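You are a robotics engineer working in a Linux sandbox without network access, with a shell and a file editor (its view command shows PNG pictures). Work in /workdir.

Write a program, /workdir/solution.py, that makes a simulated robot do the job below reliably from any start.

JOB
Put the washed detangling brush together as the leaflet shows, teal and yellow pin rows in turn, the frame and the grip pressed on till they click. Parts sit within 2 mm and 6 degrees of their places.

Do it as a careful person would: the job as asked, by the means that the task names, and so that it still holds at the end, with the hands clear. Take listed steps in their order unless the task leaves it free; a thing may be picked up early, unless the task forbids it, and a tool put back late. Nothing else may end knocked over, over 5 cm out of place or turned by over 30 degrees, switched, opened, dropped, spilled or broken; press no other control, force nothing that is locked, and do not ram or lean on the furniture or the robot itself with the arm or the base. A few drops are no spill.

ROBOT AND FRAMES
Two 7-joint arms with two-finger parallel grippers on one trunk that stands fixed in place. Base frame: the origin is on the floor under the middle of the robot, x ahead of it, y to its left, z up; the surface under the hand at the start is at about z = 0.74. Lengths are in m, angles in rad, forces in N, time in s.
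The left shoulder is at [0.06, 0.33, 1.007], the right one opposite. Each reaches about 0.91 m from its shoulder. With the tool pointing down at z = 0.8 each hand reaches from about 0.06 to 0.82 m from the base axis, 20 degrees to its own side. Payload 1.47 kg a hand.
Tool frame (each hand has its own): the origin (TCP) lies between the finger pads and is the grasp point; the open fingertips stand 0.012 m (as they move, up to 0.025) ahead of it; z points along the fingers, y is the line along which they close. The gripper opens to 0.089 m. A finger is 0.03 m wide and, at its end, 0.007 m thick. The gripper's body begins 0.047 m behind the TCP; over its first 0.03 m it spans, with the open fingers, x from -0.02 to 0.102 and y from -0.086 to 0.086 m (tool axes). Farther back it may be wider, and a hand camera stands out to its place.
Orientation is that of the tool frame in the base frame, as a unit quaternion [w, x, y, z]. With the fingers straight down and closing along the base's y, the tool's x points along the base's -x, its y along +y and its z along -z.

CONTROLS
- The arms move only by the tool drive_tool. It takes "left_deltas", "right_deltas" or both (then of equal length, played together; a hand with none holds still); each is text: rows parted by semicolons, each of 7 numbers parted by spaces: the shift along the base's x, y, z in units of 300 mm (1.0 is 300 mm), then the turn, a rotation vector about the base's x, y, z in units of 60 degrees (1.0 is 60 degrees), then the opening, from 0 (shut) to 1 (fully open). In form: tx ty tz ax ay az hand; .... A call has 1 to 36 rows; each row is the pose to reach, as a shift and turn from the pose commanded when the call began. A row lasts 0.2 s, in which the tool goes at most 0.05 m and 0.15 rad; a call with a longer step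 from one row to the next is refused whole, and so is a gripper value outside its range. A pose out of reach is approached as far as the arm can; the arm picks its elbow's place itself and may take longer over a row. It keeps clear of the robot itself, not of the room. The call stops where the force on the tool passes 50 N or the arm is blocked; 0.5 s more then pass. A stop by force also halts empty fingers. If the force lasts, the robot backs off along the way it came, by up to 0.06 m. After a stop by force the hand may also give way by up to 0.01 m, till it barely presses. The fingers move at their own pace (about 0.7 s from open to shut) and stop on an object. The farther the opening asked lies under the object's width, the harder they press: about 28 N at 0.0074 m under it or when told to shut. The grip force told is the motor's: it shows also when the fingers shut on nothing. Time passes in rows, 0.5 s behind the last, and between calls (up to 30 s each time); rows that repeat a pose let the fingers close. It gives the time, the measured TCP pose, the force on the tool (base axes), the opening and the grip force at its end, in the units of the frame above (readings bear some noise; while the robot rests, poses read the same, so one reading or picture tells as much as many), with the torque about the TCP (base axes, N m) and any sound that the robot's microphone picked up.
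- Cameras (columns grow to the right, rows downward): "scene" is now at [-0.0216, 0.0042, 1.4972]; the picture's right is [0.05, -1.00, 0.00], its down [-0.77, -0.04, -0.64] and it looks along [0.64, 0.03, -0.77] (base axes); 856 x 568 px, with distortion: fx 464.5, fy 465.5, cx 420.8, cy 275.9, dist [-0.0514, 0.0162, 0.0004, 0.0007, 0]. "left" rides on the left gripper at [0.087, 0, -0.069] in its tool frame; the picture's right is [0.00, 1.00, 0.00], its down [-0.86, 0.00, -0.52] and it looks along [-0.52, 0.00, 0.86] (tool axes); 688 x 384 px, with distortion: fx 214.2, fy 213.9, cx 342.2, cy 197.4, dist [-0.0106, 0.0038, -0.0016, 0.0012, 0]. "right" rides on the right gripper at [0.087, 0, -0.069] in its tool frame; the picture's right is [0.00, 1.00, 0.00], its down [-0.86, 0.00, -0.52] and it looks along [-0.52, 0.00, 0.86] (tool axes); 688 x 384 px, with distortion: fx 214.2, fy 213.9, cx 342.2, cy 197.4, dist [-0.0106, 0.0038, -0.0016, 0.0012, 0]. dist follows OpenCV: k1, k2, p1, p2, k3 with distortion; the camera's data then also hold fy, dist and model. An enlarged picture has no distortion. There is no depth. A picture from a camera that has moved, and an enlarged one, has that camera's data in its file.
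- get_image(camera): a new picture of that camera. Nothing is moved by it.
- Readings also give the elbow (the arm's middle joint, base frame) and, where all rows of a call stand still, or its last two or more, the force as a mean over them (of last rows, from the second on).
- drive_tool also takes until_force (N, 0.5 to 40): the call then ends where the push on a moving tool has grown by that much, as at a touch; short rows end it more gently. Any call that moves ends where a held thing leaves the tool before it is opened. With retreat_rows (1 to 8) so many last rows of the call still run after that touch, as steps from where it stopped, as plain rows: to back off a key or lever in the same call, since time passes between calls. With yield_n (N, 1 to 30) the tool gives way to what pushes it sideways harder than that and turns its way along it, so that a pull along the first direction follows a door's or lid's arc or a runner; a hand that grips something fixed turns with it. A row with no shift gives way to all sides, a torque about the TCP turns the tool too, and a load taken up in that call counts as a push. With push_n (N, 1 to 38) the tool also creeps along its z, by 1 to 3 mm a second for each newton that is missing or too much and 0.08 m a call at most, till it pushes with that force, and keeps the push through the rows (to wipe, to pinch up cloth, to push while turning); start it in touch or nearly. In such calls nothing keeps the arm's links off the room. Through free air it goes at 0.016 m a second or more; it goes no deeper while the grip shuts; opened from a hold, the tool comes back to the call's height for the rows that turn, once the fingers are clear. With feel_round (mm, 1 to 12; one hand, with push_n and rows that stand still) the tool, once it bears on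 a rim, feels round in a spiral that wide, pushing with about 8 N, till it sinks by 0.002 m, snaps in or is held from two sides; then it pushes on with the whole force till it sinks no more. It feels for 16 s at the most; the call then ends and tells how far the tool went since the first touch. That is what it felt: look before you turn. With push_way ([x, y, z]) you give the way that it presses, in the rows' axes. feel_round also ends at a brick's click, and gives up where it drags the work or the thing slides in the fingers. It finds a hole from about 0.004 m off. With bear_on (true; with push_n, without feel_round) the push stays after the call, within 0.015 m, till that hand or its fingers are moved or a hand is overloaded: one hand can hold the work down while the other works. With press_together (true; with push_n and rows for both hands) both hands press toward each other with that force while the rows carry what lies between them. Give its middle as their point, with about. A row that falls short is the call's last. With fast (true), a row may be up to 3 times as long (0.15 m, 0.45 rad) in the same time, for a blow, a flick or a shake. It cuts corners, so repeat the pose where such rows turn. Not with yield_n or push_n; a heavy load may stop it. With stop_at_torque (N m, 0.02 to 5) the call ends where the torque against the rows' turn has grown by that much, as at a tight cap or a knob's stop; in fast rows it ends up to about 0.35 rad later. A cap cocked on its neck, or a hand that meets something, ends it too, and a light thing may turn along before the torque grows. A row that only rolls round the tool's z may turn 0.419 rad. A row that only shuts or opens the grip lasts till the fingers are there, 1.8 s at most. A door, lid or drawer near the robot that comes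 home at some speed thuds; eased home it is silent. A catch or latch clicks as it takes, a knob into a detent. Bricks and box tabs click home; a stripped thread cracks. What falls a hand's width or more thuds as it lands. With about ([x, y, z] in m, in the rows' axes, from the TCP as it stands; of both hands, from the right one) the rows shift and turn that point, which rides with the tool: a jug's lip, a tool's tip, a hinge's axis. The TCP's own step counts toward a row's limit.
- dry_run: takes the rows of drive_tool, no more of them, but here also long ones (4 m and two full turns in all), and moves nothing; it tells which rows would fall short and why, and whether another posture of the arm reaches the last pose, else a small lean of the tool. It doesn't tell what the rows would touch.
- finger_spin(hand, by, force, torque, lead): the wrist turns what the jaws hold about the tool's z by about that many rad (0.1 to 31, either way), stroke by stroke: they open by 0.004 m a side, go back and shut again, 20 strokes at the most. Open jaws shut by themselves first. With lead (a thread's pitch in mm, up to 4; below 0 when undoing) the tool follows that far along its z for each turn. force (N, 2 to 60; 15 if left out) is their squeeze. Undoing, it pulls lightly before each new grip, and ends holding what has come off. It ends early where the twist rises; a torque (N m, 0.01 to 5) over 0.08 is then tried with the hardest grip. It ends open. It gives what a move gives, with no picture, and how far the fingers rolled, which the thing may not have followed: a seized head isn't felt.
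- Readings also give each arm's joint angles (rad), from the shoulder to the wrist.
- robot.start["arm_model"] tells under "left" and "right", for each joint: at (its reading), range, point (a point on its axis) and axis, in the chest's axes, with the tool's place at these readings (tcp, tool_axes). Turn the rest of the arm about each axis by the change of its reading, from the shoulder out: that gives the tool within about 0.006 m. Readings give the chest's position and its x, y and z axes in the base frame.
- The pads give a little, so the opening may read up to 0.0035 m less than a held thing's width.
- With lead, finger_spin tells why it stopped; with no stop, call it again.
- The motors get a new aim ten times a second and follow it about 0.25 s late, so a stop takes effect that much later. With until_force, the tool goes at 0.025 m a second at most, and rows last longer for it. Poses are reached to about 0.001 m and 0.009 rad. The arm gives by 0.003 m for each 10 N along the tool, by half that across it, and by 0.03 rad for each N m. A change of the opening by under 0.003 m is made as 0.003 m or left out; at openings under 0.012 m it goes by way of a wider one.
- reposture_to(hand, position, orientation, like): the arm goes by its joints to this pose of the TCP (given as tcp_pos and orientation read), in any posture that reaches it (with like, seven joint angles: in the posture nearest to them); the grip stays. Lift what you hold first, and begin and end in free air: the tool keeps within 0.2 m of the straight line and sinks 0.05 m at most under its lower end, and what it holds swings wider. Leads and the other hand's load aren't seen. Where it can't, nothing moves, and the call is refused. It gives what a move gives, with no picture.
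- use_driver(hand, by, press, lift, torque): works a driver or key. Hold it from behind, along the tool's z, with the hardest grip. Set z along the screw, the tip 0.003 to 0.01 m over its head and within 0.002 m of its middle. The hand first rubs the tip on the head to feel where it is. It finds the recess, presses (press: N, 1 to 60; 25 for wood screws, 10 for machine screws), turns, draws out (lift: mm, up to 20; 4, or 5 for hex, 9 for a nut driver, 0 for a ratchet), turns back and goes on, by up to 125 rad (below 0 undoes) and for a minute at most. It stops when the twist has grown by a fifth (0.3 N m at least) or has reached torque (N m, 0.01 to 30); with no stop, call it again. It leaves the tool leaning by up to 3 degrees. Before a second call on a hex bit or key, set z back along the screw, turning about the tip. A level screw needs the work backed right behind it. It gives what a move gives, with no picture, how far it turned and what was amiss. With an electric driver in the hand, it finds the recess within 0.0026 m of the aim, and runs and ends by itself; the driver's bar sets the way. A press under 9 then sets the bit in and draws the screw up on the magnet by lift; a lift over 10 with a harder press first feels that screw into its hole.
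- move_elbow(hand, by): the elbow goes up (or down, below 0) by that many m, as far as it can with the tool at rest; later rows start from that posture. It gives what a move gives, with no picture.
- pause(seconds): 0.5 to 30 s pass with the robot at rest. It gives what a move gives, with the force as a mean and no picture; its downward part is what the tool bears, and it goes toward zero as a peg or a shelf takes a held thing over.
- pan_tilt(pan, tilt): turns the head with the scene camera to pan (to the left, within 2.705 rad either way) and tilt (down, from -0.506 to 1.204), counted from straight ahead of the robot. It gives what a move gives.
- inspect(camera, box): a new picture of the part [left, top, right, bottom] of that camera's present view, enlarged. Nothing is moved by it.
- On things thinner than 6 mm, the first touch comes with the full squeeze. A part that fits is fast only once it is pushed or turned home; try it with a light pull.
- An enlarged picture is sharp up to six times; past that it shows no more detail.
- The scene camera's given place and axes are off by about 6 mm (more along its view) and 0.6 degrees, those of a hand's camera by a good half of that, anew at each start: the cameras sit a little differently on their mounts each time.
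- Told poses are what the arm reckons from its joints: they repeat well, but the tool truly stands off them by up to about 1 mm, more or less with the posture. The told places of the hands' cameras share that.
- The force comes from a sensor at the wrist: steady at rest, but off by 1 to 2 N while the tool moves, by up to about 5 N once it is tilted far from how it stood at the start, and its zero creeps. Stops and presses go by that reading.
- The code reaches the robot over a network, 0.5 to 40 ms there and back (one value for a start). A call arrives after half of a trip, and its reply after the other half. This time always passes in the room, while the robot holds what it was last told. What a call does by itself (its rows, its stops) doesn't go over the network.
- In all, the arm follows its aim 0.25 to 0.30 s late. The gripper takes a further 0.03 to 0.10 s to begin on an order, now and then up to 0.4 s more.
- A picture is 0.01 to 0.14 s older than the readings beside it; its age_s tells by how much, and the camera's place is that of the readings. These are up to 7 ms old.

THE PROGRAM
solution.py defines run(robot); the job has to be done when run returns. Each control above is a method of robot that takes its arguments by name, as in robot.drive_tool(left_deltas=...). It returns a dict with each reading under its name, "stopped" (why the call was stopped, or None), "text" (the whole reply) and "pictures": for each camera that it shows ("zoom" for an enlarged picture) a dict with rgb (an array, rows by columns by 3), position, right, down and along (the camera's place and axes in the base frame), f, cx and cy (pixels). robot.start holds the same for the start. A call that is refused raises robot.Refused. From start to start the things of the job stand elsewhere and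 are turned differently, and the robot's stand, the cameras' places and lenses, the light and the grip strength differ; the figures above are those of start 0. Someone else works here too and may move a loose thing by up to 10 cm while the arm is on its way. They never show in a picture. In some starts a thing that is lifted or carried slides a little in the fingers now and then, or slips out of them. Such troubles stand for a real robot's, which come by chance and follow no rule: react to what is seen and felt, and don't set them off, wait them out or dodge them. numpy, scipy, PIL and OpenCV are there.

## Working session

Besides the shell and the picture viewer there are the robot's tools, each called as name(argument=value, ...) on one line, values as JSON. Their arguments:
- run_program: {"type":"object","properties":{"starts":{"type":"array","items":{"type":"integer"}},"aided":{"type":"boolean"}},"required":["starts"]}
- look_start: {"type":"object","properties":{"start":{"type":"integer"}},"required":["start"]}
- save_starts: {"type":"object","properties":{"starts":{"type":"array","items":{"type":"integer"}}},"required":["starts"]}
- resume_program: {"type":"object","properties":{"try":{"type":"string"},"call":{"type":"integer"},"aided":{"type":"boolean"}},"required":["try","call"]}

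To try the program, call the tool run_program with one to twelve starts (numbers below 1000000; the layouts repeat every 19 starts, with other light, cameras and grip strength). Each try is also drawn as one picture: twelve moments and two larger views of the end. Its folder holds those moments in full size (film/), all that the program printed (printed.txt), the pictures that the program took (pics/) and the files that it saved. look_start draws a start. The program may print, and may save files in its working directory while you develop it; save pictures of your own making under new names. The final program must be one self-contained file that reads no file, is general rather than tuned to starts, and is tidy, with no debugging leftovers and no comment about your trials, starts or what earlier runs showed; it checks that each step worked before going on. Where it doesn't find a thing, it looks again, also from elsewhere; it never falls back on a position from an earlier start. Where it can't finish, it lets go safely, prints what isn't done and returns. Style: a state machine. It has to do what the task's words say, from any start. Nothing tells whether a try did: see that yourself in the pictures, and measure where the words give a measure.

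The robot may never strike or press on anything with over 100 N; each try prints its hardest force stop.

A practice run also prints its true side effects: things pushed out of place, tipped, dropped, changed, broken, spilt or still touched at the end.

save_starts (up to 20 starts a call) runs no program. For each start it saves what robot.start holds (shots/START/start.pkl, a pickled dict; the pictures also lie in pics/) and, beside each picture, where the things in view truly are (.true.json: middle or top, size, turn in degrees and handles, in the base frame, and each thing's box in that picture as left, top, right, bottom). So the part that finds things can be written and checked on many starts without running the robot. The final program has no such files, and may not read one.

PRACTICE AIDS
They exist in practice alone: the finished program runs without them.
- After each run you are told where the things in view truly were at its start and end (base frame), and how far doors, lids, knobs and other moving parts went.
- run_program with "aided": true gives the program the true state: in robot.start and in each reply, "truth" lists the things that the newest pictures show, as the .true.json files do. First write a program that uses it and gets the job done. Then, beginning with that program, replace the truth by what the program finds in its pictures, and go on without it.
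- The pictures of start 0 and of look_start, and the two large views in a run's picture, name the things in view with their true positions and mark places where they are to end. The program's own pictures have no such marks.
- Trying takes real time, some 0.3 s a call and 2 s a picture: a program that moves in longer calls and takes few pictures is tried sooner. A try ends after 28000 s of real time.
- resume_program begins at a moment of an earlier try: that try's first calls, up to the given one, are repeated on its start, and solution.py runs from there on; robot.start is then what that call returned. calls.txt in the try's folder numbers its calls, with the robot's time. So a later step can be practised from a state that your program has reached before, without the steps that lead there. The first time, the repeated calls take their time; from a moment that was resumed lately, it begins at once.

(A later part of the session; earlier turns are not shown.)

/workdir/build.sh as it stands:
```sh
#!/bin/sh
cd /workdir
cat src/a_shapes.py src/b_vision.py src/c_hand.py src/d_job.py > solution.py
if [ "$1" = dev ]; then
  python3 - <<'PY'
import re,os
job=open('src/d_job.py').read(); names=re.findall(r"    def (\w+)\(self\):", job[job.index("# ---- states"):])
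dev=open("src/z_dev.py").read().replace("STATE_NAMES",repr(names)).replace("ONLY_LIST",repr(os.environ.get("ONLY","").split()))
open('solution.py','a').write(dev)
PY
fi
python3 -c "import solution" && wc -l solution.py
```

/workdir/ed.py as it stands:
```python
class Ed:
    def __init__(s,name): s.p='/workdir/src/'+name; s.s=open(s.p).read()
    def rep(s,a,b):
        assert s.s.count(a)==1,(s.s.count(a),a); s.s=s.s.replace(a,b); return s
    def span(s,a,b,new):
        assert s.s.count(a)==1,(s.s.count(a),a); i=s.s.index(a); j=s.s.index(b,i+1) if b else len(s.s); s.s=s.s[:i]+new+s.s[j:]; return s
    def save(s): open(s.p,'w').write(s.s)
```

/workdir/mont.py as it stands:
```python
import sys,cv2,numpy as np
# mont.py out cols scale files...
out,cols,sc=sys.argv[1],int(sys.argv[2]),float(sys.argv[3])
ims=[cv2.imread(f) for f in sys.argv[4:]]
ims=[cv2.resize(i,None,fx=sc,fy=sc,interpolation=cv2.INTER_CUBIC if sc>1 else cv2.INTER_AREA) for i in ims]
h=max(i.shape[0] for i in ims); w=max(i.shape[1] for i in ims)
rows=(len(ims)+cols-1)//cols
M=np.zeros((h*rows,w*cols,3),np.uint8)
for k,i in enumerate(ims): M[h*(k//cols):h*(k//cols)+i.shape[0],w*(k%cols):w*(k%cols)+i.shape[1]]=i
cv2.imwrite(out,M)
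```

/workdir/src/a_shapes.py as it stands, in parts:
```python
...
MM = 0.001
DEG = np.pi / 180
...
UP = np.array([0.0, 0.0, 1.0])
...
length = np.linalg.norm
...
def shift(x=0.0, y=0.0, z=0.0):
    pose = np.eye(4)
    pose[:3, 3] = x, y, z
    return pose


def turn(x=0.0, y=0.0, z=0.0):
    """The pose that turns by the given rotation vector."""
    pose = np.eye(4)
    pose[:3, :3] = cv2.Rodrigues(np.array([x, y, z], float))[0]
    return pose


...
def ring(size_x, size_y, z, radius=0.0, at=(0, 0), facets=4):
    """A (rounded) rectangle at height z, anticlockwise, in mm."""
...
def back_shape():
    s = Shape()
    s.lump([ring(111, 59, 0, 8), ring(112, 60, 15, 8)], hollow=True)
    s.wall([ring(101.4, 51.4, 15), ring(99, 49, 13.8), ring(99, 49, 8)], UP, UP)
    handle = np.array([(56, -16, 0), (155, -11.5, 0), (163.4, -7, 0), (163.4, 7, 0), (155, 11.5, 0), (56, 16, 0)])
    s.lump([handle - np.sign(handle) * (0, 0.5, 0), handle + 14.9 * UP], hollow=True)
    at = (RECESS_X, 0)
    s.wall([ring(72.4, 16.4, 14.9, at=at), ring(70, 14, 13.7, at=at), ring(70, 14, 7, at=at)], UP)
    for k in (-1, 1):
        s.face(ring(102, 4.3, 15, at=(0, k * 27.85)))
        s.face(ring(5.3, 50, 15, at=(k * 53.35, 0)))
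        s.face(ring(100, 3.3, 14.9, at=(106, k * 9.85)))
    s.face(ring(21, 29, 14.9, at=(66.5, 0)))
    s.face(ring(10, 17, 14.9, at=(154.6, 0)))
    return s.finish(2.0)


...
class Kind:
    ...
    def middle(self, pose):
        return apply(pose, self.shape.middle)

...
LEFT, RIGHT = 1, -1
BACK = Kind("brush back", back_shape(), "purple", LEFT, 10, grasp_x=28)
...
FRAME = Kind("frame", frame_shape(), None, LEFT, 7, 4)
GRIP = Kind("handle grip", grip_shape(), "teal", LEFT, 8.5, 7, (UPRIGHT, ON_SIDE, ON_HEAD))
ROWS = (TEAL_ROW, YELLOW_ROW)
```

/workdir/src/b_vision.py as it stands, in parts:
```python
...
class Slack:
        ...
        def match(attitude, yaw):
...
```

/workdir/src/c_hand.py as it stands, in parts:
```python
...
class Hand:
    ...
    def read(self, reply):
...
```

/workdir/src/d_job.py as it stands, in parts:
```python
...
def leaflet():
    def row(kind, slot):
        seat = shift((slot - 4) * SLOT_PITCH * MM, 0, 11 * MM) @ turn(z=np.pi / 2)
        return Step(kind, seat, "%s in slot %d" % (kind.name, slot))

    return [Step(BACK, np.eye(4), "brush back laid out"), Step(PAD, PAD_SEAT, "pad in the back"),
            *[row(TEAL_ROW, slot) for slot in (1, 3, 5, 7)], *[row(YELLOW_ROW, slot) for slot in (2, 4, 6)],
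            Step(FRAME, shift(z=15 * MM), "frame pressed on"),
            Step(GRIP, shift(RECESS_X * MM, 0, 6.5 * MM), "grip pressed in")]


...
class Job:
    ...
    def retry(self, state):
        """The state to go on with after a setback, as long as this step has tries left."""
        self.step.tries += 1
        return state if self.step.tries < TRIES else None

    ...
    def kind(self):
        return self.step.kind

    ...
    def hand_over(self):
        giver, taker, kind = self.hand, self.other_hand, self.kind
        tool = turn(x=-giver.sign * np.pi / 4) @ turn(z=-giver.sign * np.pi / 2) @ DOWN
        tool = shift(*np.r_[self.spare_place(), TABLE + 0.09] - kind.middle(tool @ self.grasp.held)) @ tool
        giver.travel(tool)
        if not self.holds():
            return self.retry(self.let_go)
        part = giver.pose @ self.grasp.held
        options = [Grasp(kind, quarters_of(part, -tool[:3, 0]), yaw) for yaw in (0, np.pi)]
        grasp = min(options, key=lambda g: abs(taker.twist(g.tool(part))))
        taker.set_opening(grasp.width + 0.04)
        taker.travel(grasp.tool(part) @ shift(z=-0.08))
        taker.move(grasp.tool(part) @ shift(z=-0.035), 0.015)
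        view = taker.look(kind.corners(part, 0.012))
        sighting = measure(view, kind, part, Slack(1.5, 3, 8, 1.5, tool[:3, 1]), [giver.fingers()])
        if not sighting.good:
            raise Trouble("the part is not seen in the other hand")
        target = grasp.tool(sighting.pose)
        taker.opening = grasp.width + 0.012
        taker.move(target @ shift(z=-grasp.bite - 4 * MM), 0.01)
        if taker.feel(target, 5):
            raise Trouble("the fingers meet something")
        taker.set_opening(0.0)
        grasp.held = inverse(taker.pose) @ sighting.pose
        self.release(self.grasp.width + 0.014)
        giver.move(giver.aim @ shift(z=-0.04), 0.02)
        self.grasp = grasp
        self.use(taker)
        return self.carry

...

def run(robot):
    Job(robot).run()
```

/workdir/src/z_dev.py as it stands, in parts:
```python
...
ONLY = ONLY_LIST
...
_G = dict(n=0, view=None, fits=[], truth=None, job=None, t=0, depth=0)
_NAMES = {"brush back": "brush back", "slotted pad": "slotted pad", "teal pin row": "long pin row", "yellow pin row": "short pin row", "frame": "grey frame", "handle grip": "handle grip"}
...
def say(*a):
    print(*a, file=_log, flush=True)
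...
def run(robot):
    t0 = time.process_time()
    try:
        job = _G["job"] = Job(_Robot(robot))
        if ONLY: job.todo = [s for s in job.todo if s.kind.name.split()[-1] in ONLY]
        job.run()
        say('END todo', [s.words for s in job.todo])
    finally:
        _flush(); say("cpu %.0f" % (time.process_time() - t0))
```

```bash
cd /workdir; for s in 0 1 8; do echo == $s; sed -n '/FIND \[grip/,$p' runs/016_start$s/log.txt | head -70 | cut -c1-200; done
```

```text
== 0
   88 c62 FIND [grip pressed in] try 0 right gap 88.7
      v20 detect handle grip [730.7 315.5 755. ] y15.7 l6.0 s0.63 c0.98 err [1.7 1.5 0. ]
  102 c71 PICK [grip pressed in] try 0 left gap 88.7
      v21 detect handle grip [729.8 313.4 756.9] y-164.0 l90.4 s0.71 c0.99 err [ 0.8 -0.6  1.9]
  105 c74 PICK [grip pressed in] try 1 left gap 88.7
      v22 detect handle grip [730.2 313.1 757. ] y16.0 l90.7 s0.92 c0.97 err [ 1.2 -0.9  2. ]
      v23 measure handle grip [730.3 313.5 756.6] y16.4 l91.0 s0.84 c0.95 err [ 1.3 -0.5  1.6]
      feel left 6N -> False left [-0.2 -0.2 -0. ] f [ 0.1 -0.1  0. ] gap 88.7
  120 c83 CARRY [grip pressed in] try 1 left gap 69.4
  120 c83 HAND_OVER [grip pressed in] try 1 left gap 69.4
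      v24 measure handle grip [ 380.  -170.6  826.8] y179.9 l45.9 s0.78 c0.98 err [-2.  -0.6 -0.2]
      feel right 5N -> False left [ 0.2 -0.3 -0. ] f [ 0.4 -0.4  0.2] gap 25.8
  148 c97 CARRY [grip pressed in] try 1 right gap 13.3
  148 c97 ALIGN [grip pressed in] try 1 right gap 13.3
      v25 measure handle grip [374.  114.7 792.9] y-90.1 l0.8 s0.78 c0.94 err [-0.  -1.3 -0.1]
      v25 measure handle grip [374.  114.8 793. ] y-90.1 l1.0 s0.79 c0.94 err [-0.  -1.2  0. ]
      v25 measure brush back [374.4  54.9 747.4] y90.1 l0.2 s0.83 c0.99 err [-0.6 -1.1 -0.6]
      v26 measure handle grip [374.4 114.3 767.1] y-90.1 l0.1 s0.81 c0.92 err [-0.6 -1.7  0.1]
      v26 measure handle grip [374.5 114.4 767.3] y-90.1 l0.3 s0.82 c0.93 err [-0.5 -1.6  0.3]
      v26 measure brush back [374.   55.  747.5] y90.0 l0.1 s0.69 c0.97 err [-1.  -1.  -0.5]
  155 c102 INSERT [grip pressed in] try 1 right gap 13.3
      feel right 8N -> True left [-0.4  0.5  4.7] f [0.  0.1 0.6] gap 13.3
  161 c106 CHECK [grip pressed in] try 1 right gap 25.2
      v27 measure brush back [374.2  56.4 747.2] y90.3 l0.2 s0.74 c0.98 err [-0.8 -1.6 -0.8]
      v27 measure handle grip [373.8 116.1 757.1] y90.0 l0.1 s0.68 c0.98 err [-0.2 -0.9  0.1]
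  162 c108 PRESS [grip pressed in] try 1 right gap 88.7
      >> heard: snap
  171 c112 CHECK [grip pressed in] try 1 right gap 0.0
      v28 measure brush back [376.1  60.2 747.4] y90.5 l0.1 s0.78 c0.96 err [-0.9 -0.8 -0.6]
      v28 measure handle grip [375.5 119.6 755.7] y90.5 l0.4 s0.69 c0.97 err [-0.5 -1.4 -0.3]
  172 c114 NEXT_STEP [grip pressed in] try 1 right gap 88.7
END todo []
cpu 15
== 1
   85 c64 FIND [grip pressed in] try 0 right gap 88.8
      v20 detect handle grip [713.3 379.8 754.9] y30.8 l90.9 s0.83 c1.00 err [-0.7  0.8 -0.1]
  100 c72 PICK [grip pressed in] try 0 left gap 88.4
      v21 detect handle grip [713.3 379.7 755.8] y30.6 l90.6 s0.91 c1.00 err [-0.7  0.7  0.8]
      v22 measure handle grip [713.2 379.9 754.9] y30.5 l91.6 s0.81 c1.00 err [-0.8  0.9 -0.1]
      feel left 6N -> False left [ 0.  -0.4 -0.1] f [0.  0.3 0.5] gap 88.4
  112 c80 CARRY [grip pressed in] try 0 left gap 69.2
  112 c80 HAND_OVER [grip pressed in] try 0 left gap 69.2
      v23 measure handle grip [ 348.2 -167.9  829.2] y0.6 l49.0 s0.72 c0.99 err [-1.8  1.1 -0.8]
      feel right 5N -> False left [-0.  -0.3  0. ] f [ 0.2 -0.1  0.2] gap 26.0
  138 c94 CARRY [grip pressed in] try 0 right gap 13.7
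  138 c94 ALIGN [grip pressed in] try 0 right gap 13.7
      v24 measure handle grip [366.  114.8 791.7] y90.4 l0.7 s0.47 c0.87 err [ 0.  -2.2 -1.3]
      v24 measure handle grip [365.9 115.7 793. ] y90.2 l2.2 s0.51 c0.87 err [-0.1 -1.3 -0. ]
      v24 measure brush back [366.2  54.8 747.5] y90.3 l0.1 s0.78 c0.98 err [ 0.2 -0.2 -0.5]
      v25 measure handle grip [365.9 114.5 766.9] y90.2 l0.3 s0.52 c0.90 err [-0.1 -1.5 -1.1]
      v25 measure handle grip [365.9 115.6 768.4] y90.1 l1.9 s0.57 c0.89 err [-0.1 -0.4  0.4]
      v25 measure brush back [366.5  55.  747.6] y90.6 l0.2 s0.65 c0.98 err [ 0.5  0.  -0.4]
  145 c99 INSERT [grip pressed in] try 0 right gap 13.7
      feel right 8N -> False left [0.8 0.9 3.8] f [-0.5 -1.2  6.3] gap 13.3
  151 c103 CHECK [grip pressed in] try 0 right gap 25.2
      v26 measure brush back [367.3  56.6 747.6] y90.4 l0.2 s0.64 c0.97 err [-0.7 -0.4 -0.4]
      v26 measure handle grip [366.7 116.7 758.3] y90.6 l0.7 s0.88 c0.98 err [-0.3 -0.3  1.3]
  152 c105 FIND [grip pressed in] try 1 right gap 88.8
      v28 detect handle grip [364.1 117.2 745.9] y-89.6 l91.0 s0.87 c1.00 err [ -2.9   0.2 -11.1]
  163 c110 PICK [grip pressed in] try 1 left gap 88.4
      v29 detect handle grip [366.4 116.3 758.6] y90.9 l0.6 s0.89 c0.92 err [-0.6 -0.7  1.6]
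  169 c113 PICK [grip pressed in] try 2 left gap 88.4
      v30 detect handle grip [366.8 116.4 757.6] y90.5 l0.4 s0.85 c0.99 err [-0.2 -0.6  0.6]
      v31 measure handle grip [366.7 116.7 757.7] y-89.5 l0.7 s0.85 c0.99 err [-0.3 -0.3  0.7]
      feel left 6N -> False left [ 0.1 -0.6 -0. ] f [-0.7  0.7  0.4] gap 31.2
  183 c122 CARRY [grip pressed in] try 2 left gap 13.3
  183 c122 ALIGN [grip pressed in] try 2 left gap 13.3
      v32 measure handle grip [366.  116.  793.2] y-89.4 l0.5 s0.70 c0.86 err [-0.   0.   0.2]
      v32 measure handle grip [366.  115.9 793.4] y-89.4 l0.7 s0.70 c0.85 err [-0.  -0.1  0.4]
      v32 measure brush back [367.1  56.6 748.1] y90.6 l0.1 s0.86 c1.00 err [ 0.1 -0.4  0.1]
      v33 measure handle grip [367.1 116.1 767.2] y-89.5 l0.4 s0.71 c0.85 err [0.1 0.1 0.2]
      v33 measure handle grip [367.1 116.2 767.1] y-89.5 l0.5 s0.71 c0.85 err [0.1 0.2 0.1]
      v33 measure brush back [366.9  56.7 748.1] y90.5 l0.3 s0.81 c0.99 err [-0.1 -0.3  0.1]
  185 c126 INSERT [grip pressed in] try 2 left gap 13.3
      feel left 8N -> True left [ 0.7 -0.9  4.8] f [-0.2  0.3  1.6] gap 13.3
  191 c130 CHECK [grip pressed in] try 2 left gap 25.2
      v34 measure brush back [367.8  55.7 747.8] y90.3 l0.1 s0.83 c0.97 err [-0.2 -0.3 -0.2]
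      v34 measure handle grip [367.2 115.5 757.6] y90.2 l0.1 s0.91 c0.99 err [ 0.2 -0.5  0.6]
  192 c132 PRESS [grip pressed in] try 2 left gap 88.8
      >> heard: snap
  200 c136 CHECK [grip pressed in] try 2 left gap 0.0
      v35 measure brush back [368.9  54.1 748. ] y90.2 l0.1 s0.90 c0.97 err [-0.1 -0.9 -0. ]
      v35 measure handle grip [368.6 113.5 756.9] y90.2 l0.3 s0.91 c0.98 err [-0.4 -0.5  0.9]
  201 c138 NEXT_STEP [grip pressed in] try 2 left gap 88.8
END todo []
cpu 20
== 8
   88 c64 FIND [grip pressed in] try 0 right gap 88.8
      v20 detect handle grip [653.  524.1 754.9] y-96.3 l90.8 s0.80 c1.00 err [ 1.   0.1 -0.1]
   99 c71 PICK [grip pressed in] try 0 left gap 88.3
      v21 detect handle grip [652.7 524.  755. ] y83.9 l90.8 s0.91 c0.99 err [ 0.7 -0.  -0. ]
      v22 measure handle grip [652.3 524.1 754.7] y-95.9 l91.3 s0.91 c0.99 err [ 0.3  0.1 -0.3]
      feel left 6N -> False left [ 0.1 -0.1  0.1] f [ 0.2 -0.2 -0.4] gap 88.3
  113 c79 CARRY [grip pressed in] try 0 left gap 69.1
  113 c79 HAND_OVER [grip pressed in] try 0 left gap 69.1
      v23 measure handle grip [ 373.  -168.5  829.6] y-0.6 l46.5 s0.76 c0.99 err [-1.   0.5 -0.4]
      feel right 5N -> False left [0.1 0.6 0.3] f [-0.5  0.1  0.1] gap 25.9
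  142 c93 CARRY [grip pressed in] try 0 right gap 13.2
  142 c93 ALIGN [grip pressed in] try 0 right gap 13.2
      v24 measure handle grip [375.4 107.3 793.5] y90.3 l1.3 s0.76 c0.86 err [ 0.4 -1.7 -0.5]
      v24 measure handle grip [375.4 107.9 794.2] y90.3 l1.7 s0.79 c0.86 err [ 0.4 -1.1  0.2]
      v24 measure brush back [375.1  47.3 747.5] y90.3 l0.0 s0.84 c0.99 err [ 0.1 -0.7 -0.5]
      v25 measure handle grip [375.4 106.8 766.3] y90.2 l0.7 s0.62 c0.88 err [ 0.4 -1.2 -0.7]
      v25 measure handle grip [375.4 107.5 767.3] y90.2 l0.8 s0.68 c0.88 err [ 0.4 -0.5  0.3]
      v25 measure brush back [375.5  47.  747.2] y90.5 l0.2 s0.72 c0.99 err [ 0.5 -1.  -0.8]
  149 c98 INSERT [grip pressed in] try 0 right gap 13.2
      feel right 8N -> True left [0.5 1.2 4.7] f [-0.2 -0.5  1.3] gap 13.2
  155 c103 CHECK [grip pressed in] try 0 right gap 25.1
      v26 measure brush back [376.   49.  746.9] y90.6 l0.3 s0.74 c0.99 err [ 1.  -1.  -1.1]
      v26 measure handle grip [375.2 108.6 757.6] y90.6 l0.6 s0.69 c0.99 err [ 1.2 -0.4  0.6]
  156 c105 FIND [grip pressed in] try 1 right gap 88.8
      v28 detect handle grip [373.2 110.5 753.7] y89.3 l2.5 s0.75 c1.00 err [-0.8  1.5 -3.3]
  166 c110 PICK [grip pressed in] try 1 left gap 88.3
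      v29 detect handle grip [374.8 109.1 757.3] y90.8 l0.2 s0.91 c0.98 err [0.8 0.1 0.3]
      v30 measure handle grip [374.7 109.  757.2] y90.8 l0.1 s0.81 c0.98 err [0.7 0.  0.2]
      feel left 6N -> False left [ 0.4 -0.7 -0.2] f [ 0.  -0.5 -0.3] gap 31.6
  178 c118 CARRY [grip pressed in] try 1 left gap 13.2
  178 c118 ALIGN [grip pressed in] try 1 left gap 13.2
      v31 measure handle grip [376.5 108.1 792.5] y90.6 l0.2 s0.70 c0.95 err [ 0.5  0.1 -0.5]
      v31 measure handle grip [376.5 107.5 793.1] y90.6 l0.5 s0.72 c0.94 err [ 0.5 -0.5  0.1]
      v31 measure brush back [375.8  49.5 747.8] y90.5 l0.1 s0.96 c1.00 err [ 0.8 -0.5 -0.2]
      v32 measure handle grip [375.7 109.5 765.9] y90.6 l0.1 s0.73 c0.96 err [ 0.7  0.5 -0.1]
      v32 measure handle grip [375.7 109.3 766.2] y90.7 l0.2 s0.74 c0.97 err [0.7 0.3 0.2]
      v32 measure brush back [376.1  49.9 747.4] y90.6 l0.1 s0.92 c1.00 err [ 1.1 -0.1 -0.6]
  180 c122 INSERT [grip pressed in] try 1 left gap 13.2
      feel left 8N -> True left [ 0.6 -0.6  4.8] f [0.4 0.1 0.8] gap 13.2
  187 c127 CHECK [grip pressed in] try 1 left gap 25.1
      v33 measure brush back [376.1  50.  747.7] y90.6 l0.3 s0.95 c0.99 err [ 0.1  0.  -0.3]
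      v33 measure handle grip [375.7 109.  757.4] y90.6 l0.8 s0.95 c0.98 err [0.7 0.  0.4]
  188 c129 FIND [grip pressed in] try 2 left gap 88.8
      v35 detect handle grip [375.1 109.5 755.8] y90.2 l0.7 s0.76 c0.98 err [ 0.1  0.5 -1.2]
  192 c133 PICK [grip pressed in] try 2 left gap 88.8
  192 c133 CHECK [grip pressed in] try 3 left gap 88.8
      v36 measure brush back [375.8  50.4 747.6] y90.6 l0.3 s0.92 c0.98 err [-0.2  0.4 -0.4]
      v36 measure handle grip [375.4 109.5 757.4] y90.6 l0.7 s0.94 c0.97 err [0.4 0.5 0.4]
  196 c136 FIND [grip pressed in] try 4 left gap 88.8
      v38 detect handle grip [373.  110.3 750.1] y-90.3 l88.4 s0.62 c1.00 err [-2.   1.3 -6.9]
  200 c140 PICK [grip pressed in] try 4 left gap 88.8
      v39 detect handle grip [375.2 109.4 757.5] y90.2 l0.5 s0.93 c0.94 err [0.2 0.4 0.5]
  206 c143 PICK [grip pressed in] try 5 left gap 88.8
      v40 detect handle grip [375.7 109.  757.3] y90.7 l0.4 s0.96 c0.98 err [ 0.7 -0.   0.3]
      v41 measure handle grip [375.4 109.5 757.4] y-89.4 l0.2 s0.82 c0.98 err [0.4 0.5 0.4]
      feel left 6N -> False left [ 0.4 -0.4 -0.2] f [ 0.5 -0.2  0. ] gap 32.1
  220 c152 CARRY [grip pressed in] try 5 left gap 13.2
  220 c152 ALIGN [grip pressed in] try 5 left gap 13.2
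      v42 measure handle grip [376.7 109.8 792.5] y-89.3 l0.7 s0.72 c0.97 err [ 0.7  0.8 -0.5]
      v42 measure handle grip [376.7 109.6 792.6] y-89.4 l0.9 s0.73 c0.96 err [ 0.7  0.6 -0.4]
      v42 measure brush back [376.6  49.9 747.7] y90.4 l0.1 s0.96 c1.00 err [ 0.6 -0.1 -0.3]
      v43 measure handle grip [376.6 109.7 767.1] y-89.9 l0.2 s0.71 c0.95 err [ 0.6 -0.3  0.1]
      v43 measure handle grip [376.6 109.4 767.4] y-89.9 l0.4 s0.73 c0.94 err [ 0.6 -0.6  0.4]
      v43 measure brush back [376.7  50.1 747.5] y90.4 l0.1 s0.92 c0.99 err [ 0.7  0.1 -0.5]
  222 c156 INSERT [grip pressed in] try 5 left gap 13.2
      feel left 8N -> True left [-0.1 -0.1  5. ] f [ 0.5 -0.2  0.5] gap 13.2
  228 c160 CHECK [grip pressed in] try 5 left gap 25.1
      v44 measure brush back [376.5  50.2 747.7] y90.6 l0.3 s0.93 c0.99 err [ 0.5  0.2 -0.3]
      v44 measure handle grip [375.9 109.5 757.3] y90.7 l0.3 s0.94 c0.98 err [0.9 0.5 0.3]
  229 c162 PRESS [grip pressed in] try 5 left gap 88.8
```

```bash
cd /workdir
python3 mont.py pics/a.png 3 0.8 runs/016_start1/ov/02[3-8].jpg runs/016_start0/ov/02[045].jpg
```

```text
(no output)
```

View /workdir/pics/a.png

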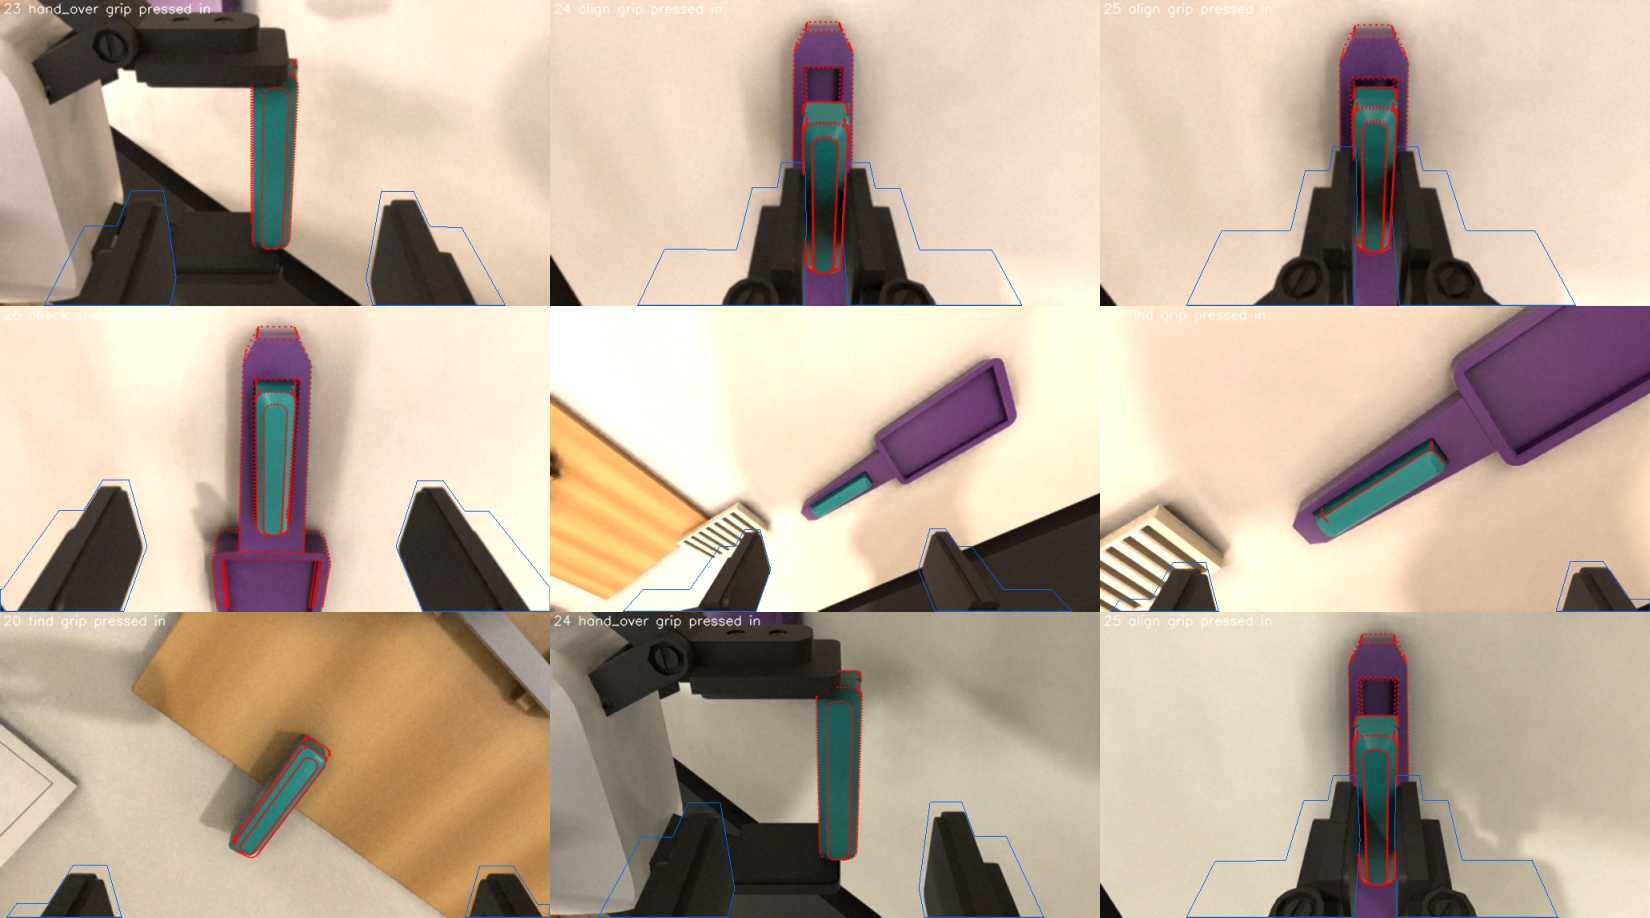

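```bash
cd /workdir && python3 - <<'E'
from ed import Ed
Ed('a_shapes.py').rep("ring(70, 14, 7, at=at)], UP)","ring(70, 14, 8, at=at)], UP)").rep('"teal", LEFT, 8.5, 7,','"teal", LEFT, 8, 7,').save()
d=Ed('d_job.py').rep("0, 6.5 * MM), \"grip","0, 8 * MM), \"grip")
d.rep('''            if not sighting.good:
                return self.retry(self.lay_down)''','''            if not sighting.likely:
                return self.retry(self.lay_down)''')
d.save()
z=Ed('z_dev.py')
z.rep('''        say('END todo\'''','''        _G["truth"] = job.robot.inspect(camera="scene", box=[200, 200, 650, 500]).get("truth"); _judge(job)
        say('END todo\'''')
z.rep("def run(robot):",'''def _judge(job):
    T = _G["truth"] or []; B = [t for t in T if t["name"] == "brush back"]
    if not B: return
    back = shift(*B[0]["centre"]) @ turn(z=B[0]["yaw"] * DEG) @ shift(*-BACK.shape.middle); out = []
    for s in leaflet()[1:]:
        want = s.kind.middle(back @ s.seat); C = [t for t in T if t["name"] == _NAMES[s.kind.name]]
        if not C: out.append("%s unseen" % s.words); continue
        t = min(C, key=lambda t: length(t["centre"] - want)); d = (t["centre"] - want) * 1e3
        if length(d[:2]) > 2.2 or abs(d[2]) > 0.8 or t["tilt"] > 4: out.append("%s off %s tilt %s" % (s.words, d, t["tilt"]))
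    say("JUDGE", out or "all in place")
def run(robot):''')
z.save()
E
cat > summ.py <<'E'
import sys,glob,re
for d in sorted(glob.glob('/workdir/runs/%s_start*'%sys.argv[1]),key=lambda d:int(d.split('start')[-1])):
    try: L=open(d+'/log.txt').read().split('\n')
    except FileNotFoundError: print(d,'no log'); continue
    st=[(i,re.match(r'\s*(\d+) c(\d+) (\w+) \[(.*)\] try (\d*)',l)) for i,l in enumerate(L)]; st=[(i,m) for i,m in st if m]
    print('==',d.split('/')[-1],'t',st[-1][1][1],'|',' '.join(l for l in L if l.startswith(('END','JUDGE','cpu'))),'| snaps',sum('heard: snap' in l for l in L),'presses',sum(m[3]=='PRESS' for i,m in st))
    for (i,a),(j,b) in zip(st,st[1:]):
        ev=[l.strip()[:110] for l in L[i:j] if ('!!' in l and 'stopped in' not in l) or ('>>' in l and 'heard: snap' not in l)]
        if (a[4]==b[4] and a[5]!=b[5]) or ev: print('   L%d c%s %s [%s] -> %s try %s'%(i+1,a[2],a[3],a[4][:24],b[3],b[5]),'; '.join(ev).replace('the commanded pose is now the measured one','').replace('stopped in ',''))
E
./build.sh dev; nproc
```

```text
1497 solution.py
2
```

run_program(starts=[1,2,3,4,5,6,7,9], aided=true)

```text
start 1: the program ran to its end; ended at 206 s after 157 calls; force stops 0; side effects: none; picture: runs/017_start1/film.png
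truly, at the start (base frame, m): brush back middle [0.595, 0.172, 0.748], turned 164.0 degrees; slotted pad middle [0.402, 0.268, 0.75], turned -95.0 degrees; long pin row middle [0.494, -0.114, 0.763], turned -93.0 degrees; short pin row middle [0.594, -0.12, 0.76], turned -93.0 degrees; long pin row middle [0.491, -0.169, 0.763], turned -93.0 degrees; short pin row middle [0.591, -0.175, 0.76], turned -93.0 degrees; long pin row middle [0.488, -0.224, 0.763], turned -93.0 degrees; short pin row middle [0.588, -0.23, 0.76], turned -93.0 degrees; long pin row middle [0.485, -0.279, 0.763], turned -93.0 degrees; grey frame middle [0.586, 0.376, 0.759], turned -89.0 degrees; handle grip middle [0.714, 0.379, 0.755], turned 31.0 degrees; parts board middle [0.579, -0.209, 0.747], turned -93.0 degrees; parts board middle [0.576, 0.406, 0.747], turned -89.0 degrees
truly, at the end (base frame, m): brush back middle [0.367, 0.055, 0.748], turned 90.0 degrees; slotted pad middle [0.366, 0.002, 0.753], turned -90.0 degrees; long pin row middle [0.494, -0.114, 0.763], turned -93.0 degrees; short pin row middle [0.594, -0.12, 0.76], turned -93.0 degrees; long pin row middle [0.491, -0.169, 0.763], turned -93.0 degrees; short pin row middle [0.591, -0.175, 0.76], turned -93.0 degrees; long pin row middle [0.488, -0.224, 0.763], turned -93.0 degrees; short pin row middle [0.588, -0.23, 0.76], turned -93.0 degrees; long pin row middle [0.366, -0.037, 0.767], turned -91.0 degrees; grey frame middle [0.586, 0.376, 0.759], turned -89.0 degrees; handle grip middle [0.714, 0.379, 0.755], turned 31.0 degrees; folded teal t-shirt middle [0.453, 0.796, 0.769], turned -89.0 degrees; folded grey t-shirt middle [0.47, 0.801, 0.749], turned -91.0 degrees
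Not done: teal pin row in slot 1; teal pin row in slot 3; teal pin row in slot 5; teal pin row in slot 7; yellow pin row in slot 2; yellow pin row in slot 4; yellow pin row in slot 6; frame pressed on; grip pressed in

start 2: the program ran to its end; ended at 607 s after 449 calls; force stops 0; side effects: none; picture: runs/017_start2/film.png
truly, at the start (base frame, m): brush back middle [0.558, 0.183, 0.748], turned -159.0 degrees; slotted pad middle [0.453, 0.478, 0.753], turned 178.0 degrees; long pin row middle [0.517, -0.043, 0.763], turned -100.0 degrees; short pin row middle [0.615, -0.06, 0.76], turned -100.0 degrees; long pin row middle [0.507, -0.097, 0.763], turned -100.0 degrees; short pin row middle [0.606, -0.114, 0.76], turned -100.0 degrees; long pin row middle [0.498, -0.151, 0.763], turned -100.0 degrees; short pin row middle [0.597, -0.168, 0.76], turned -100.0 degrees; long pin row middle [0.489, -0.206, 0.763], turned -100.0 degrees; grey frame middle [0.593, 0.403, 0.759], turned -92.0 degrees; handle grip middle [0.732, 0.39, 0.755], turned 116.0 degrees; parts board middle [0.59, -0.147, 0.747], turned -100.0 degrees; parts board middle [0.584, 0.434, 0.747], turned -92.0 degrees
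truly, at the end (base frame, m): brush back middle [0.383, 0.048, 0.748], turned 91.0 degrees; slotted pad middle [0.384, -0.005, 0.753], turned 91.0 degrees; long pin row middle [0.385, -0.045, 0.766], turned -89.0 degrees; short pin row middle [0.384, 0.021, 0.763], turned -89.0 degrees; long pin row middle [0.384, -0.018, 0.767], turned -89.0 degrees; short pin row middle [0.385, -0.031, 0.763], turned -89.0 degrees; long pin row middle [0.384, 0.008, 0.767], turned -89.0 degrees; short pin row middle [0.384, -0.005, 0.763], turned -89.0 degrees; long pin row middle [0.383, 0.034, 0.767], turned -90.0 degrees; grey frame middle [0.384, -0.006, 0.761], turned 91.0 degrees; handle grip middle [0.732, 0.39, 0.755], turned 116.0 degrees; folded teal t-shirt middle [0.453, 0.846, 0.769], turned -89.0 degrees
Not done: frame pressed on; grip pressed in

start 3: the program ran to its end; ended at 488 s after 376 calls; force stops 1, the hardest at 57 N; side effects: none; picture: runs/017_start3/film.png
truly, at the start (base frame, m): brush back middle [0.646, 0.066, 0.748], turned -62.0 degrees; slotted pad middle [0.512, 0.388, 0.753], turned 45.0 degrees; long pin row middle [0.57, -0.119, 0.763], turned -88.0 degrees; short pin row middle [0.669, -0.116, 0.76], turned -88.0 degrees; long pin row middle [0.571, -0.174, 0.763], turned -88.0 degrees; short pin row middle [0.671, -0.171, 0.76], turned -88.0 degrees; long pin row middle [0.573, -0.229, 0.763], turned -88.0 degrees; short pin row middle [0.673, -0.226, 0.76], turned -88.0 degrees; long pin row middle [0.575, -0.284, 0.763], turned -88.0 degrees; grey frame middle [0.652, 0.315, 0.759], turned -88.0 degrees; handle grip middle [0.727, 0.347, 0.755], turned -33.0 degrees; parts board middle [0.641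, 0.345, 0.747], turned -88.0 degrees; parts board middle [0.662, -0.206, 0.747], turned -88.0 degrees
truly, at the end (base frame, m): brush back middle [0.383, 0.051, 0.748], turned 90.0 degrees; slotted pad middle [0.383, -0.002, 0.753], turned -90.0 degrees; long pin row middle [0.383, 0.037, 0.767], turned -90.0 degrees; short pin row middle [0.383, -0.028, 0.763], turned -90.0 degrees; long pin row middle [0.383, 0.012, 0.767], turned -90.0 degrees; short pin row middle [0.397, -0.178, 0.742], turned -77.0 degrees; long pin row middle [0.383, -0.015, 0.767], turned -90.0 degrees; short pin row middle [0.673, -0.226, 0.76], turned -88.0 degrees; long pin row middle [0.382, -0.04, 0.767], turned -90.0 degrees; grey frame middle [0.652, 0.315, 0.759], turned -88.0 degrees; handle grip middle [0.727, 0.347, 0.755], turned -33.0 degrees; parts board middle [0.662, -0.206, 0.747], turned -88.0 degrees; folded teal t-shirt middle [0.503, 0.796, 0.769], turned -89.0 degrees
Not done: yellow pin row in slot 4; yellow pin row in slot 6; frame pressed on; grip pressed in

start 4: the program ran to its end; ended at 649 s after 496 calls; force stops 0; side effects: none; picture: runs/017_start4/film.png
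truly, at the start (base frame, m): brush back middle [0.539, 0.06, 0.748], turned -136.0 degrees; slotted pad middle [0.494, 0.428, 0.753], turned 124.0 degrees; long pin row middle [0.503, -0.123, 0.763], turned -89.0 degrees; short pin row middle [0.603, -0.122, 0.76], turned -89.0 degrees; long pin row middle [0.504, -0.178, 0.763], turned -89.0 degrees; short pin row middle [0.604, -0.177, 0.76], turned -89.0 degrees; long pin row middle [0.504, -0.233, 0.763], turned -89.0 degrees; short pin row middle [0.604, -0.232, 0.76], turned -89.0 degrees; long pin row middle [0.505, -0.288, 0.763], turned -89.0 degrees; grey frame middle [0.575, 0.315, 0.759], turned -106.0 degrees; handle grip middle [0.683, 0.379, 0.755], turned 138.0 degrees; parts board middle [0.594, -0.212, 0.747], turned -89.0 degrees; parts board middle [0.574, 0.347, 0.747], turned -106.0 degrees
truly, at the end (base frame, m): brush back middle [0.383, 0.052, 0.748], turned 90.0 degrees; slotted pad middle [0.383, -0.001, 0.753], turned 90.0 degrees; long pin row middle [0.384, 0.038, 0.767], turned -90.0 degrees; short pin row middle [0.384, -0.027, 0.763], turned -90.0 degrees; long pin row middle [0.383, 0.012, 0.767], turned -90.0 degrees; short pin row middle [0.384, -0.001, 0.763], turned -90.0 degrees; long pin row middle [0.383, -0.04, 0.767], turned -90.0 degrees; short pin row middle [0.384, 0.025, 0.763], turned -90.0 degrees; long pin row middle [0.383, -0.014, 0.767], turned -90.0 degrees; grey frame middle [0.383, -0.001, 0.761], turned 90.0 degrees; handle grip middle [0.683, 0.379, 0.755], turned 138.0 degrees; folded teal t-shirt middle [0.453, 0.796, 0.769], turned -89.0 degrees; folded grey t-shirt middle [0.47, 0.801, 0.749], turned -91.0 degrees
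Not done: frame pressed on; grip pressed in

start 5: the program ran to its end; ended at 557 s after 425 calls; force stops 0; side effects: none; picture: runs/017_start5/film.png
truly, at the start (base frame, m): brush back middle [0.641, 0.156, 0.748], turned -74.0 degrees; slotted pad middle [0.557, 0.509, 0.753], turned -103.0 degrees; long pin row middle [0.573, -0.047, 0.763], turned -88.0 degrees; short pin row middle [0.673, -0.044, 0.76], turned -88.0 degrees; long pin row middle [0.575, -0.102, 0.763], turned -88.0 degrees; short pin row middle [0.675, -0.099, 0.76], turned -88.0 degrees; long pin row middle [0.576, -0.157, 0.763], turned -88.0 degrees; short pin row middle [0.676, -0.154, 0.76], turned -88.0 degrees; long pin row middle [0.578, -0.212, 0.763], turned -88.0 degrees; grey frame middle [0.663, 0.407, 0.759], turned -95.0 degrees; handle grip middle [0.742, 0.437, 0.755], turned -149.0 degrees; parts board middle [0.666, -0.134, 0.747], turned -88.0 degrees; parts board middle [0.656, 0.438, 0.747], turned -95.0 degrees
truly, at the end (base frame, m): brush back middle [0.384, 0.058, 0.748], turned 90.0 degrees; slotted pad middle [0.384, 0.004, 0.753], turned 90.0 degrees; long pin row middle [0.384, 0.043, 0.766], turned -90.0 degrees; short pin row middle [0.384, 0.031, 0.763], turned -90.0 degrees; long pin row middle [0.384, 0.018, 0.767], turned -90.0 degrees; short pin row middle [0.384, -0.021, 0.763], turned -90.0 degrees; long pin row middle [0.384, -0.008, 0.767], turned -90.0 degrees; short pin row middle [0.384, 0.004, 0.763], turned -90.0 degrees; long pin row middle [0.384, -0.034, 0.767], turned -90.0 degrees; grey frame middle [0.384, 0.004, 0.761], turned 90.0 degrees; handle grip middle [0.742, 0.437, 0.755], turned -149.0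 degrees
Not done: frame pressed on; grip pressed in

start 6: the program ran to its end; ended at 707 s after 548 calls; force stops 0; side effects: none; picture: runs/017_start6/film.png
truly, at the start (base frame, m): brush back middle [0.642, 0.12, 0.748], turned -24.0 degrees; slotted pad middle [0.514, 0.35, 0.753], turned 61.0 degrees; long pin row middle [0.563, -0.081, 0.763], turned -94.0 degrees; short pin row middle [0.663, -0.087, 0.76], turned -94.0 degrees; long pin row middle [0.56, -0.136, 0.763], turned -94.0 degrees; short pin row middle [0.66, -0.142, 0.76], turned -94.0 degrees; long pin row middle [0.557, -0.191, 0.763], turned -94.0 degrees; short pin row middle [0.656, -0.197, 0.76], turned -94.0 degrees; long pin row middle [0.553, -0.246, 0.763], turned -94.0 degrees; grey frame middle [0.646, 0.387, 0.759], turned -76.0 degrees; handle grip middle [0.629, 0.285, 0.755], turned 37.0 degrees; parts board middle [0.648, -0.176, 0.747], turned -94.0 degrees
truly, at the end (base frame, m): brush back middle [0.38, 0.051, 0.748], turned 89.0 degrees; slotted pad middle [0.379, -0.003, 0.753], turned -91.0 degrees; long pin row middle [0.379, -0.016, 0.767], turned -91.0 degrees; short pin row middle [0.378, -0.028, 0.763], turned -91.0 degrees; long pin row middle [0.378, -0.041, 0.767], turned -91.0 degrees; short pin row middle [0.379, -0.002, 0.763], turned -91.0 degrees; long pin row middle [0.379, 0.011, 0.766], turned -91.0 degrees; short pin row middle [0.379, 0.024, 0.763], turned -91.0 degrees; long pin row middle [0.38, 0.036, 0.767], turned -91.0 degrees; grey frame middle [0.379, -0.003, 0.761], turned -91.0 degrees; handle grip middle [0.629, 0.285, 0.755], turned 37.0 degrees; folded teal t-shirt middle [0.503, 0.796, 0.769],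 turned -89.0 degrees
Not done: frame pressed on; grip pressed in

start 7: the program ran to its end; ended at 299 s after 219 calls; force stops 0; side effects: none; picture: runs/017_start7/film.png
truly, at the start (base frame, m): brush back middle [0.631, 0.075, 0.748], turned 51.0 degrees; slotted pad middle [0.449, 0.297, 0.752], turned 23.0 degrees; long pin row middle [0.512, -0.103, 0.763], turned -94.0 degrees; short pin row middle [0.612, -0.111, 0.76], turned -94.0 degrees; long pin row middle [0.508, -0.158, 0.763], turned -94.0 degrees; short pin row middle [0.607, -0.166, 0.76], turned -94.0 degrees; long pin row middle [0.503, -0.213, 0.763], turned -94.0 degrees; short pin row middle [0.603, -0.22, 0.76], turned -94.0 degrees; long pin row middle [0.499, -0.268, 0.763], turned -94.0 degrees; grey frame middle [0.625, 0.319, 0.759], turned -92.0 degrees; handle grip middle [0.738, 0.35, 0.755], turned 120.0 degrees; parts board middle [0.595, -0.2, 0.747], turned -94.0 degrees; parts board middle [0.616, 0.349, 0.747], turned -92.0 degrees
truly, at the end (base frame, m): brush back middle [0.384, 0.056, 0.748], turned 90.0 degrees; slotted pad middle [0.385, 0.002, 0.753], turned -89.0 degrees; long pin row middle [0.512, -0.103, 0.763], turned -94.0 degrees; short pin row middle [0.612, -0.111, 0.76], turned -94.0 degrees; long pin row middle [0.385, -0.011, 0.767], turned -89.0 degrees; short pin row middle [0.607, -0.166, 0.76], turned -94.0 degrees; long pin row middle [0.503, -0.213, 0.763], turned -94.0 degrees; short pin row middle [0.603, -0.22, 0.76], turned -94.0 degrees; long pin row middle [0.385, -0.037, 0.767], turned -90.0 degrees; grey frame middle [0.625, 0.319, 0.759], turned -92.0 degrees; handle grip middle [0.738, 0.35, 0.755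], turned 120.0 degrees; folded teal t-shirt middle [0.453, 0.796, 0.769], turned -89.0 degrees; folded grey t-shirt middle [0.47, 0.801, 0.749], turned -91.0 degrees
Not done: teal pin row in slot 3; teal pin row in slot 5; teal pin row in slot 7; yellow pin row in slot 2; yellow pin row in slot 4; yellow pin row in slot 6; frame pressed on; grip pressed in

start 9: the program ran to its end; ended at 241 s after 178 calls; force stops 0; side effects: none; picture: runs/017_start9/film.png
truly, at the start (base frame, m): brush back middle [0.622, 0.189, 0.748], turned 161.0 degrees; slotted pad middle [0.551, 0.38, 0.753], turned -114.0 degrees; long pin row middle [0.623, 0.005, 0.763], turned -93.0 degrees; short pin row middle [0.723, 0.0, 0.76], turned -93.0 degrees; long pin row middle [0.621, -0.05, 0.763], turned -93.0 degrees; short pin row middle [0.721, -0.055, 0.76], turned -93.0 degrees; long pin row middle [0.618, -0.105, 0.763], turned -93.0 degrees; short pin row middle [0.718, -0.11, 0.76], turned -93.0 degrees; long pin row middle [0.616, -0.16, 0.763], turned -93.0 degrees; grey frame middle [0.694, 0.469, 0.759], turned -87.0 degrees; handle grip middle [0.793, 0.43, 0.755], turned 168.0 degrees; parts board middle [0.709, -0.09, 0.747], turned -93.0 degrees; parts board middle [0.683, 0.498, 0.747], turned -87.0 degrees
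truly, at the end (base frame, m): brush back middle [0.384, 0.051, 0.748], turned 90.0 degrees; slotted pad middle [0.384, -0.003, 0.753], turned 90.0 degrees; long pin row middle [0.623, 0.005, 0.763], turned -93.0 degrees; short pin row middle [0.723, 0.0, 0.76], turned -93.0 degrees; long pin row middle [0.384, -0.016, 0.767], turned -90.0 degrees; short pin row middle [0.721, -0.055, 0.76], turned -93.0 degrees; long pin row middle [0.384, -0.041, 0.767], turned -90.0 degrees; short pin row middle [0.718, -0.11, 0.76], turned -93.0 degrees; long pin row middle [0.616, -0.16, 0.763], turned -93.0 degrees; grey frame middle [0.694, 0.469, 0.759], turned -87.0 degrees; handle grip middle [0.793, 0.43, 0.755], turned 168.0 degrees
Not done: teal pin row in slot 3; teal pin row in slot 5; teal pin row in slot 7; yellow pin row in slot 2; yellow pin row in slot 4; yellow pin row in slot 6; frame pressed on; grip pressed in
```

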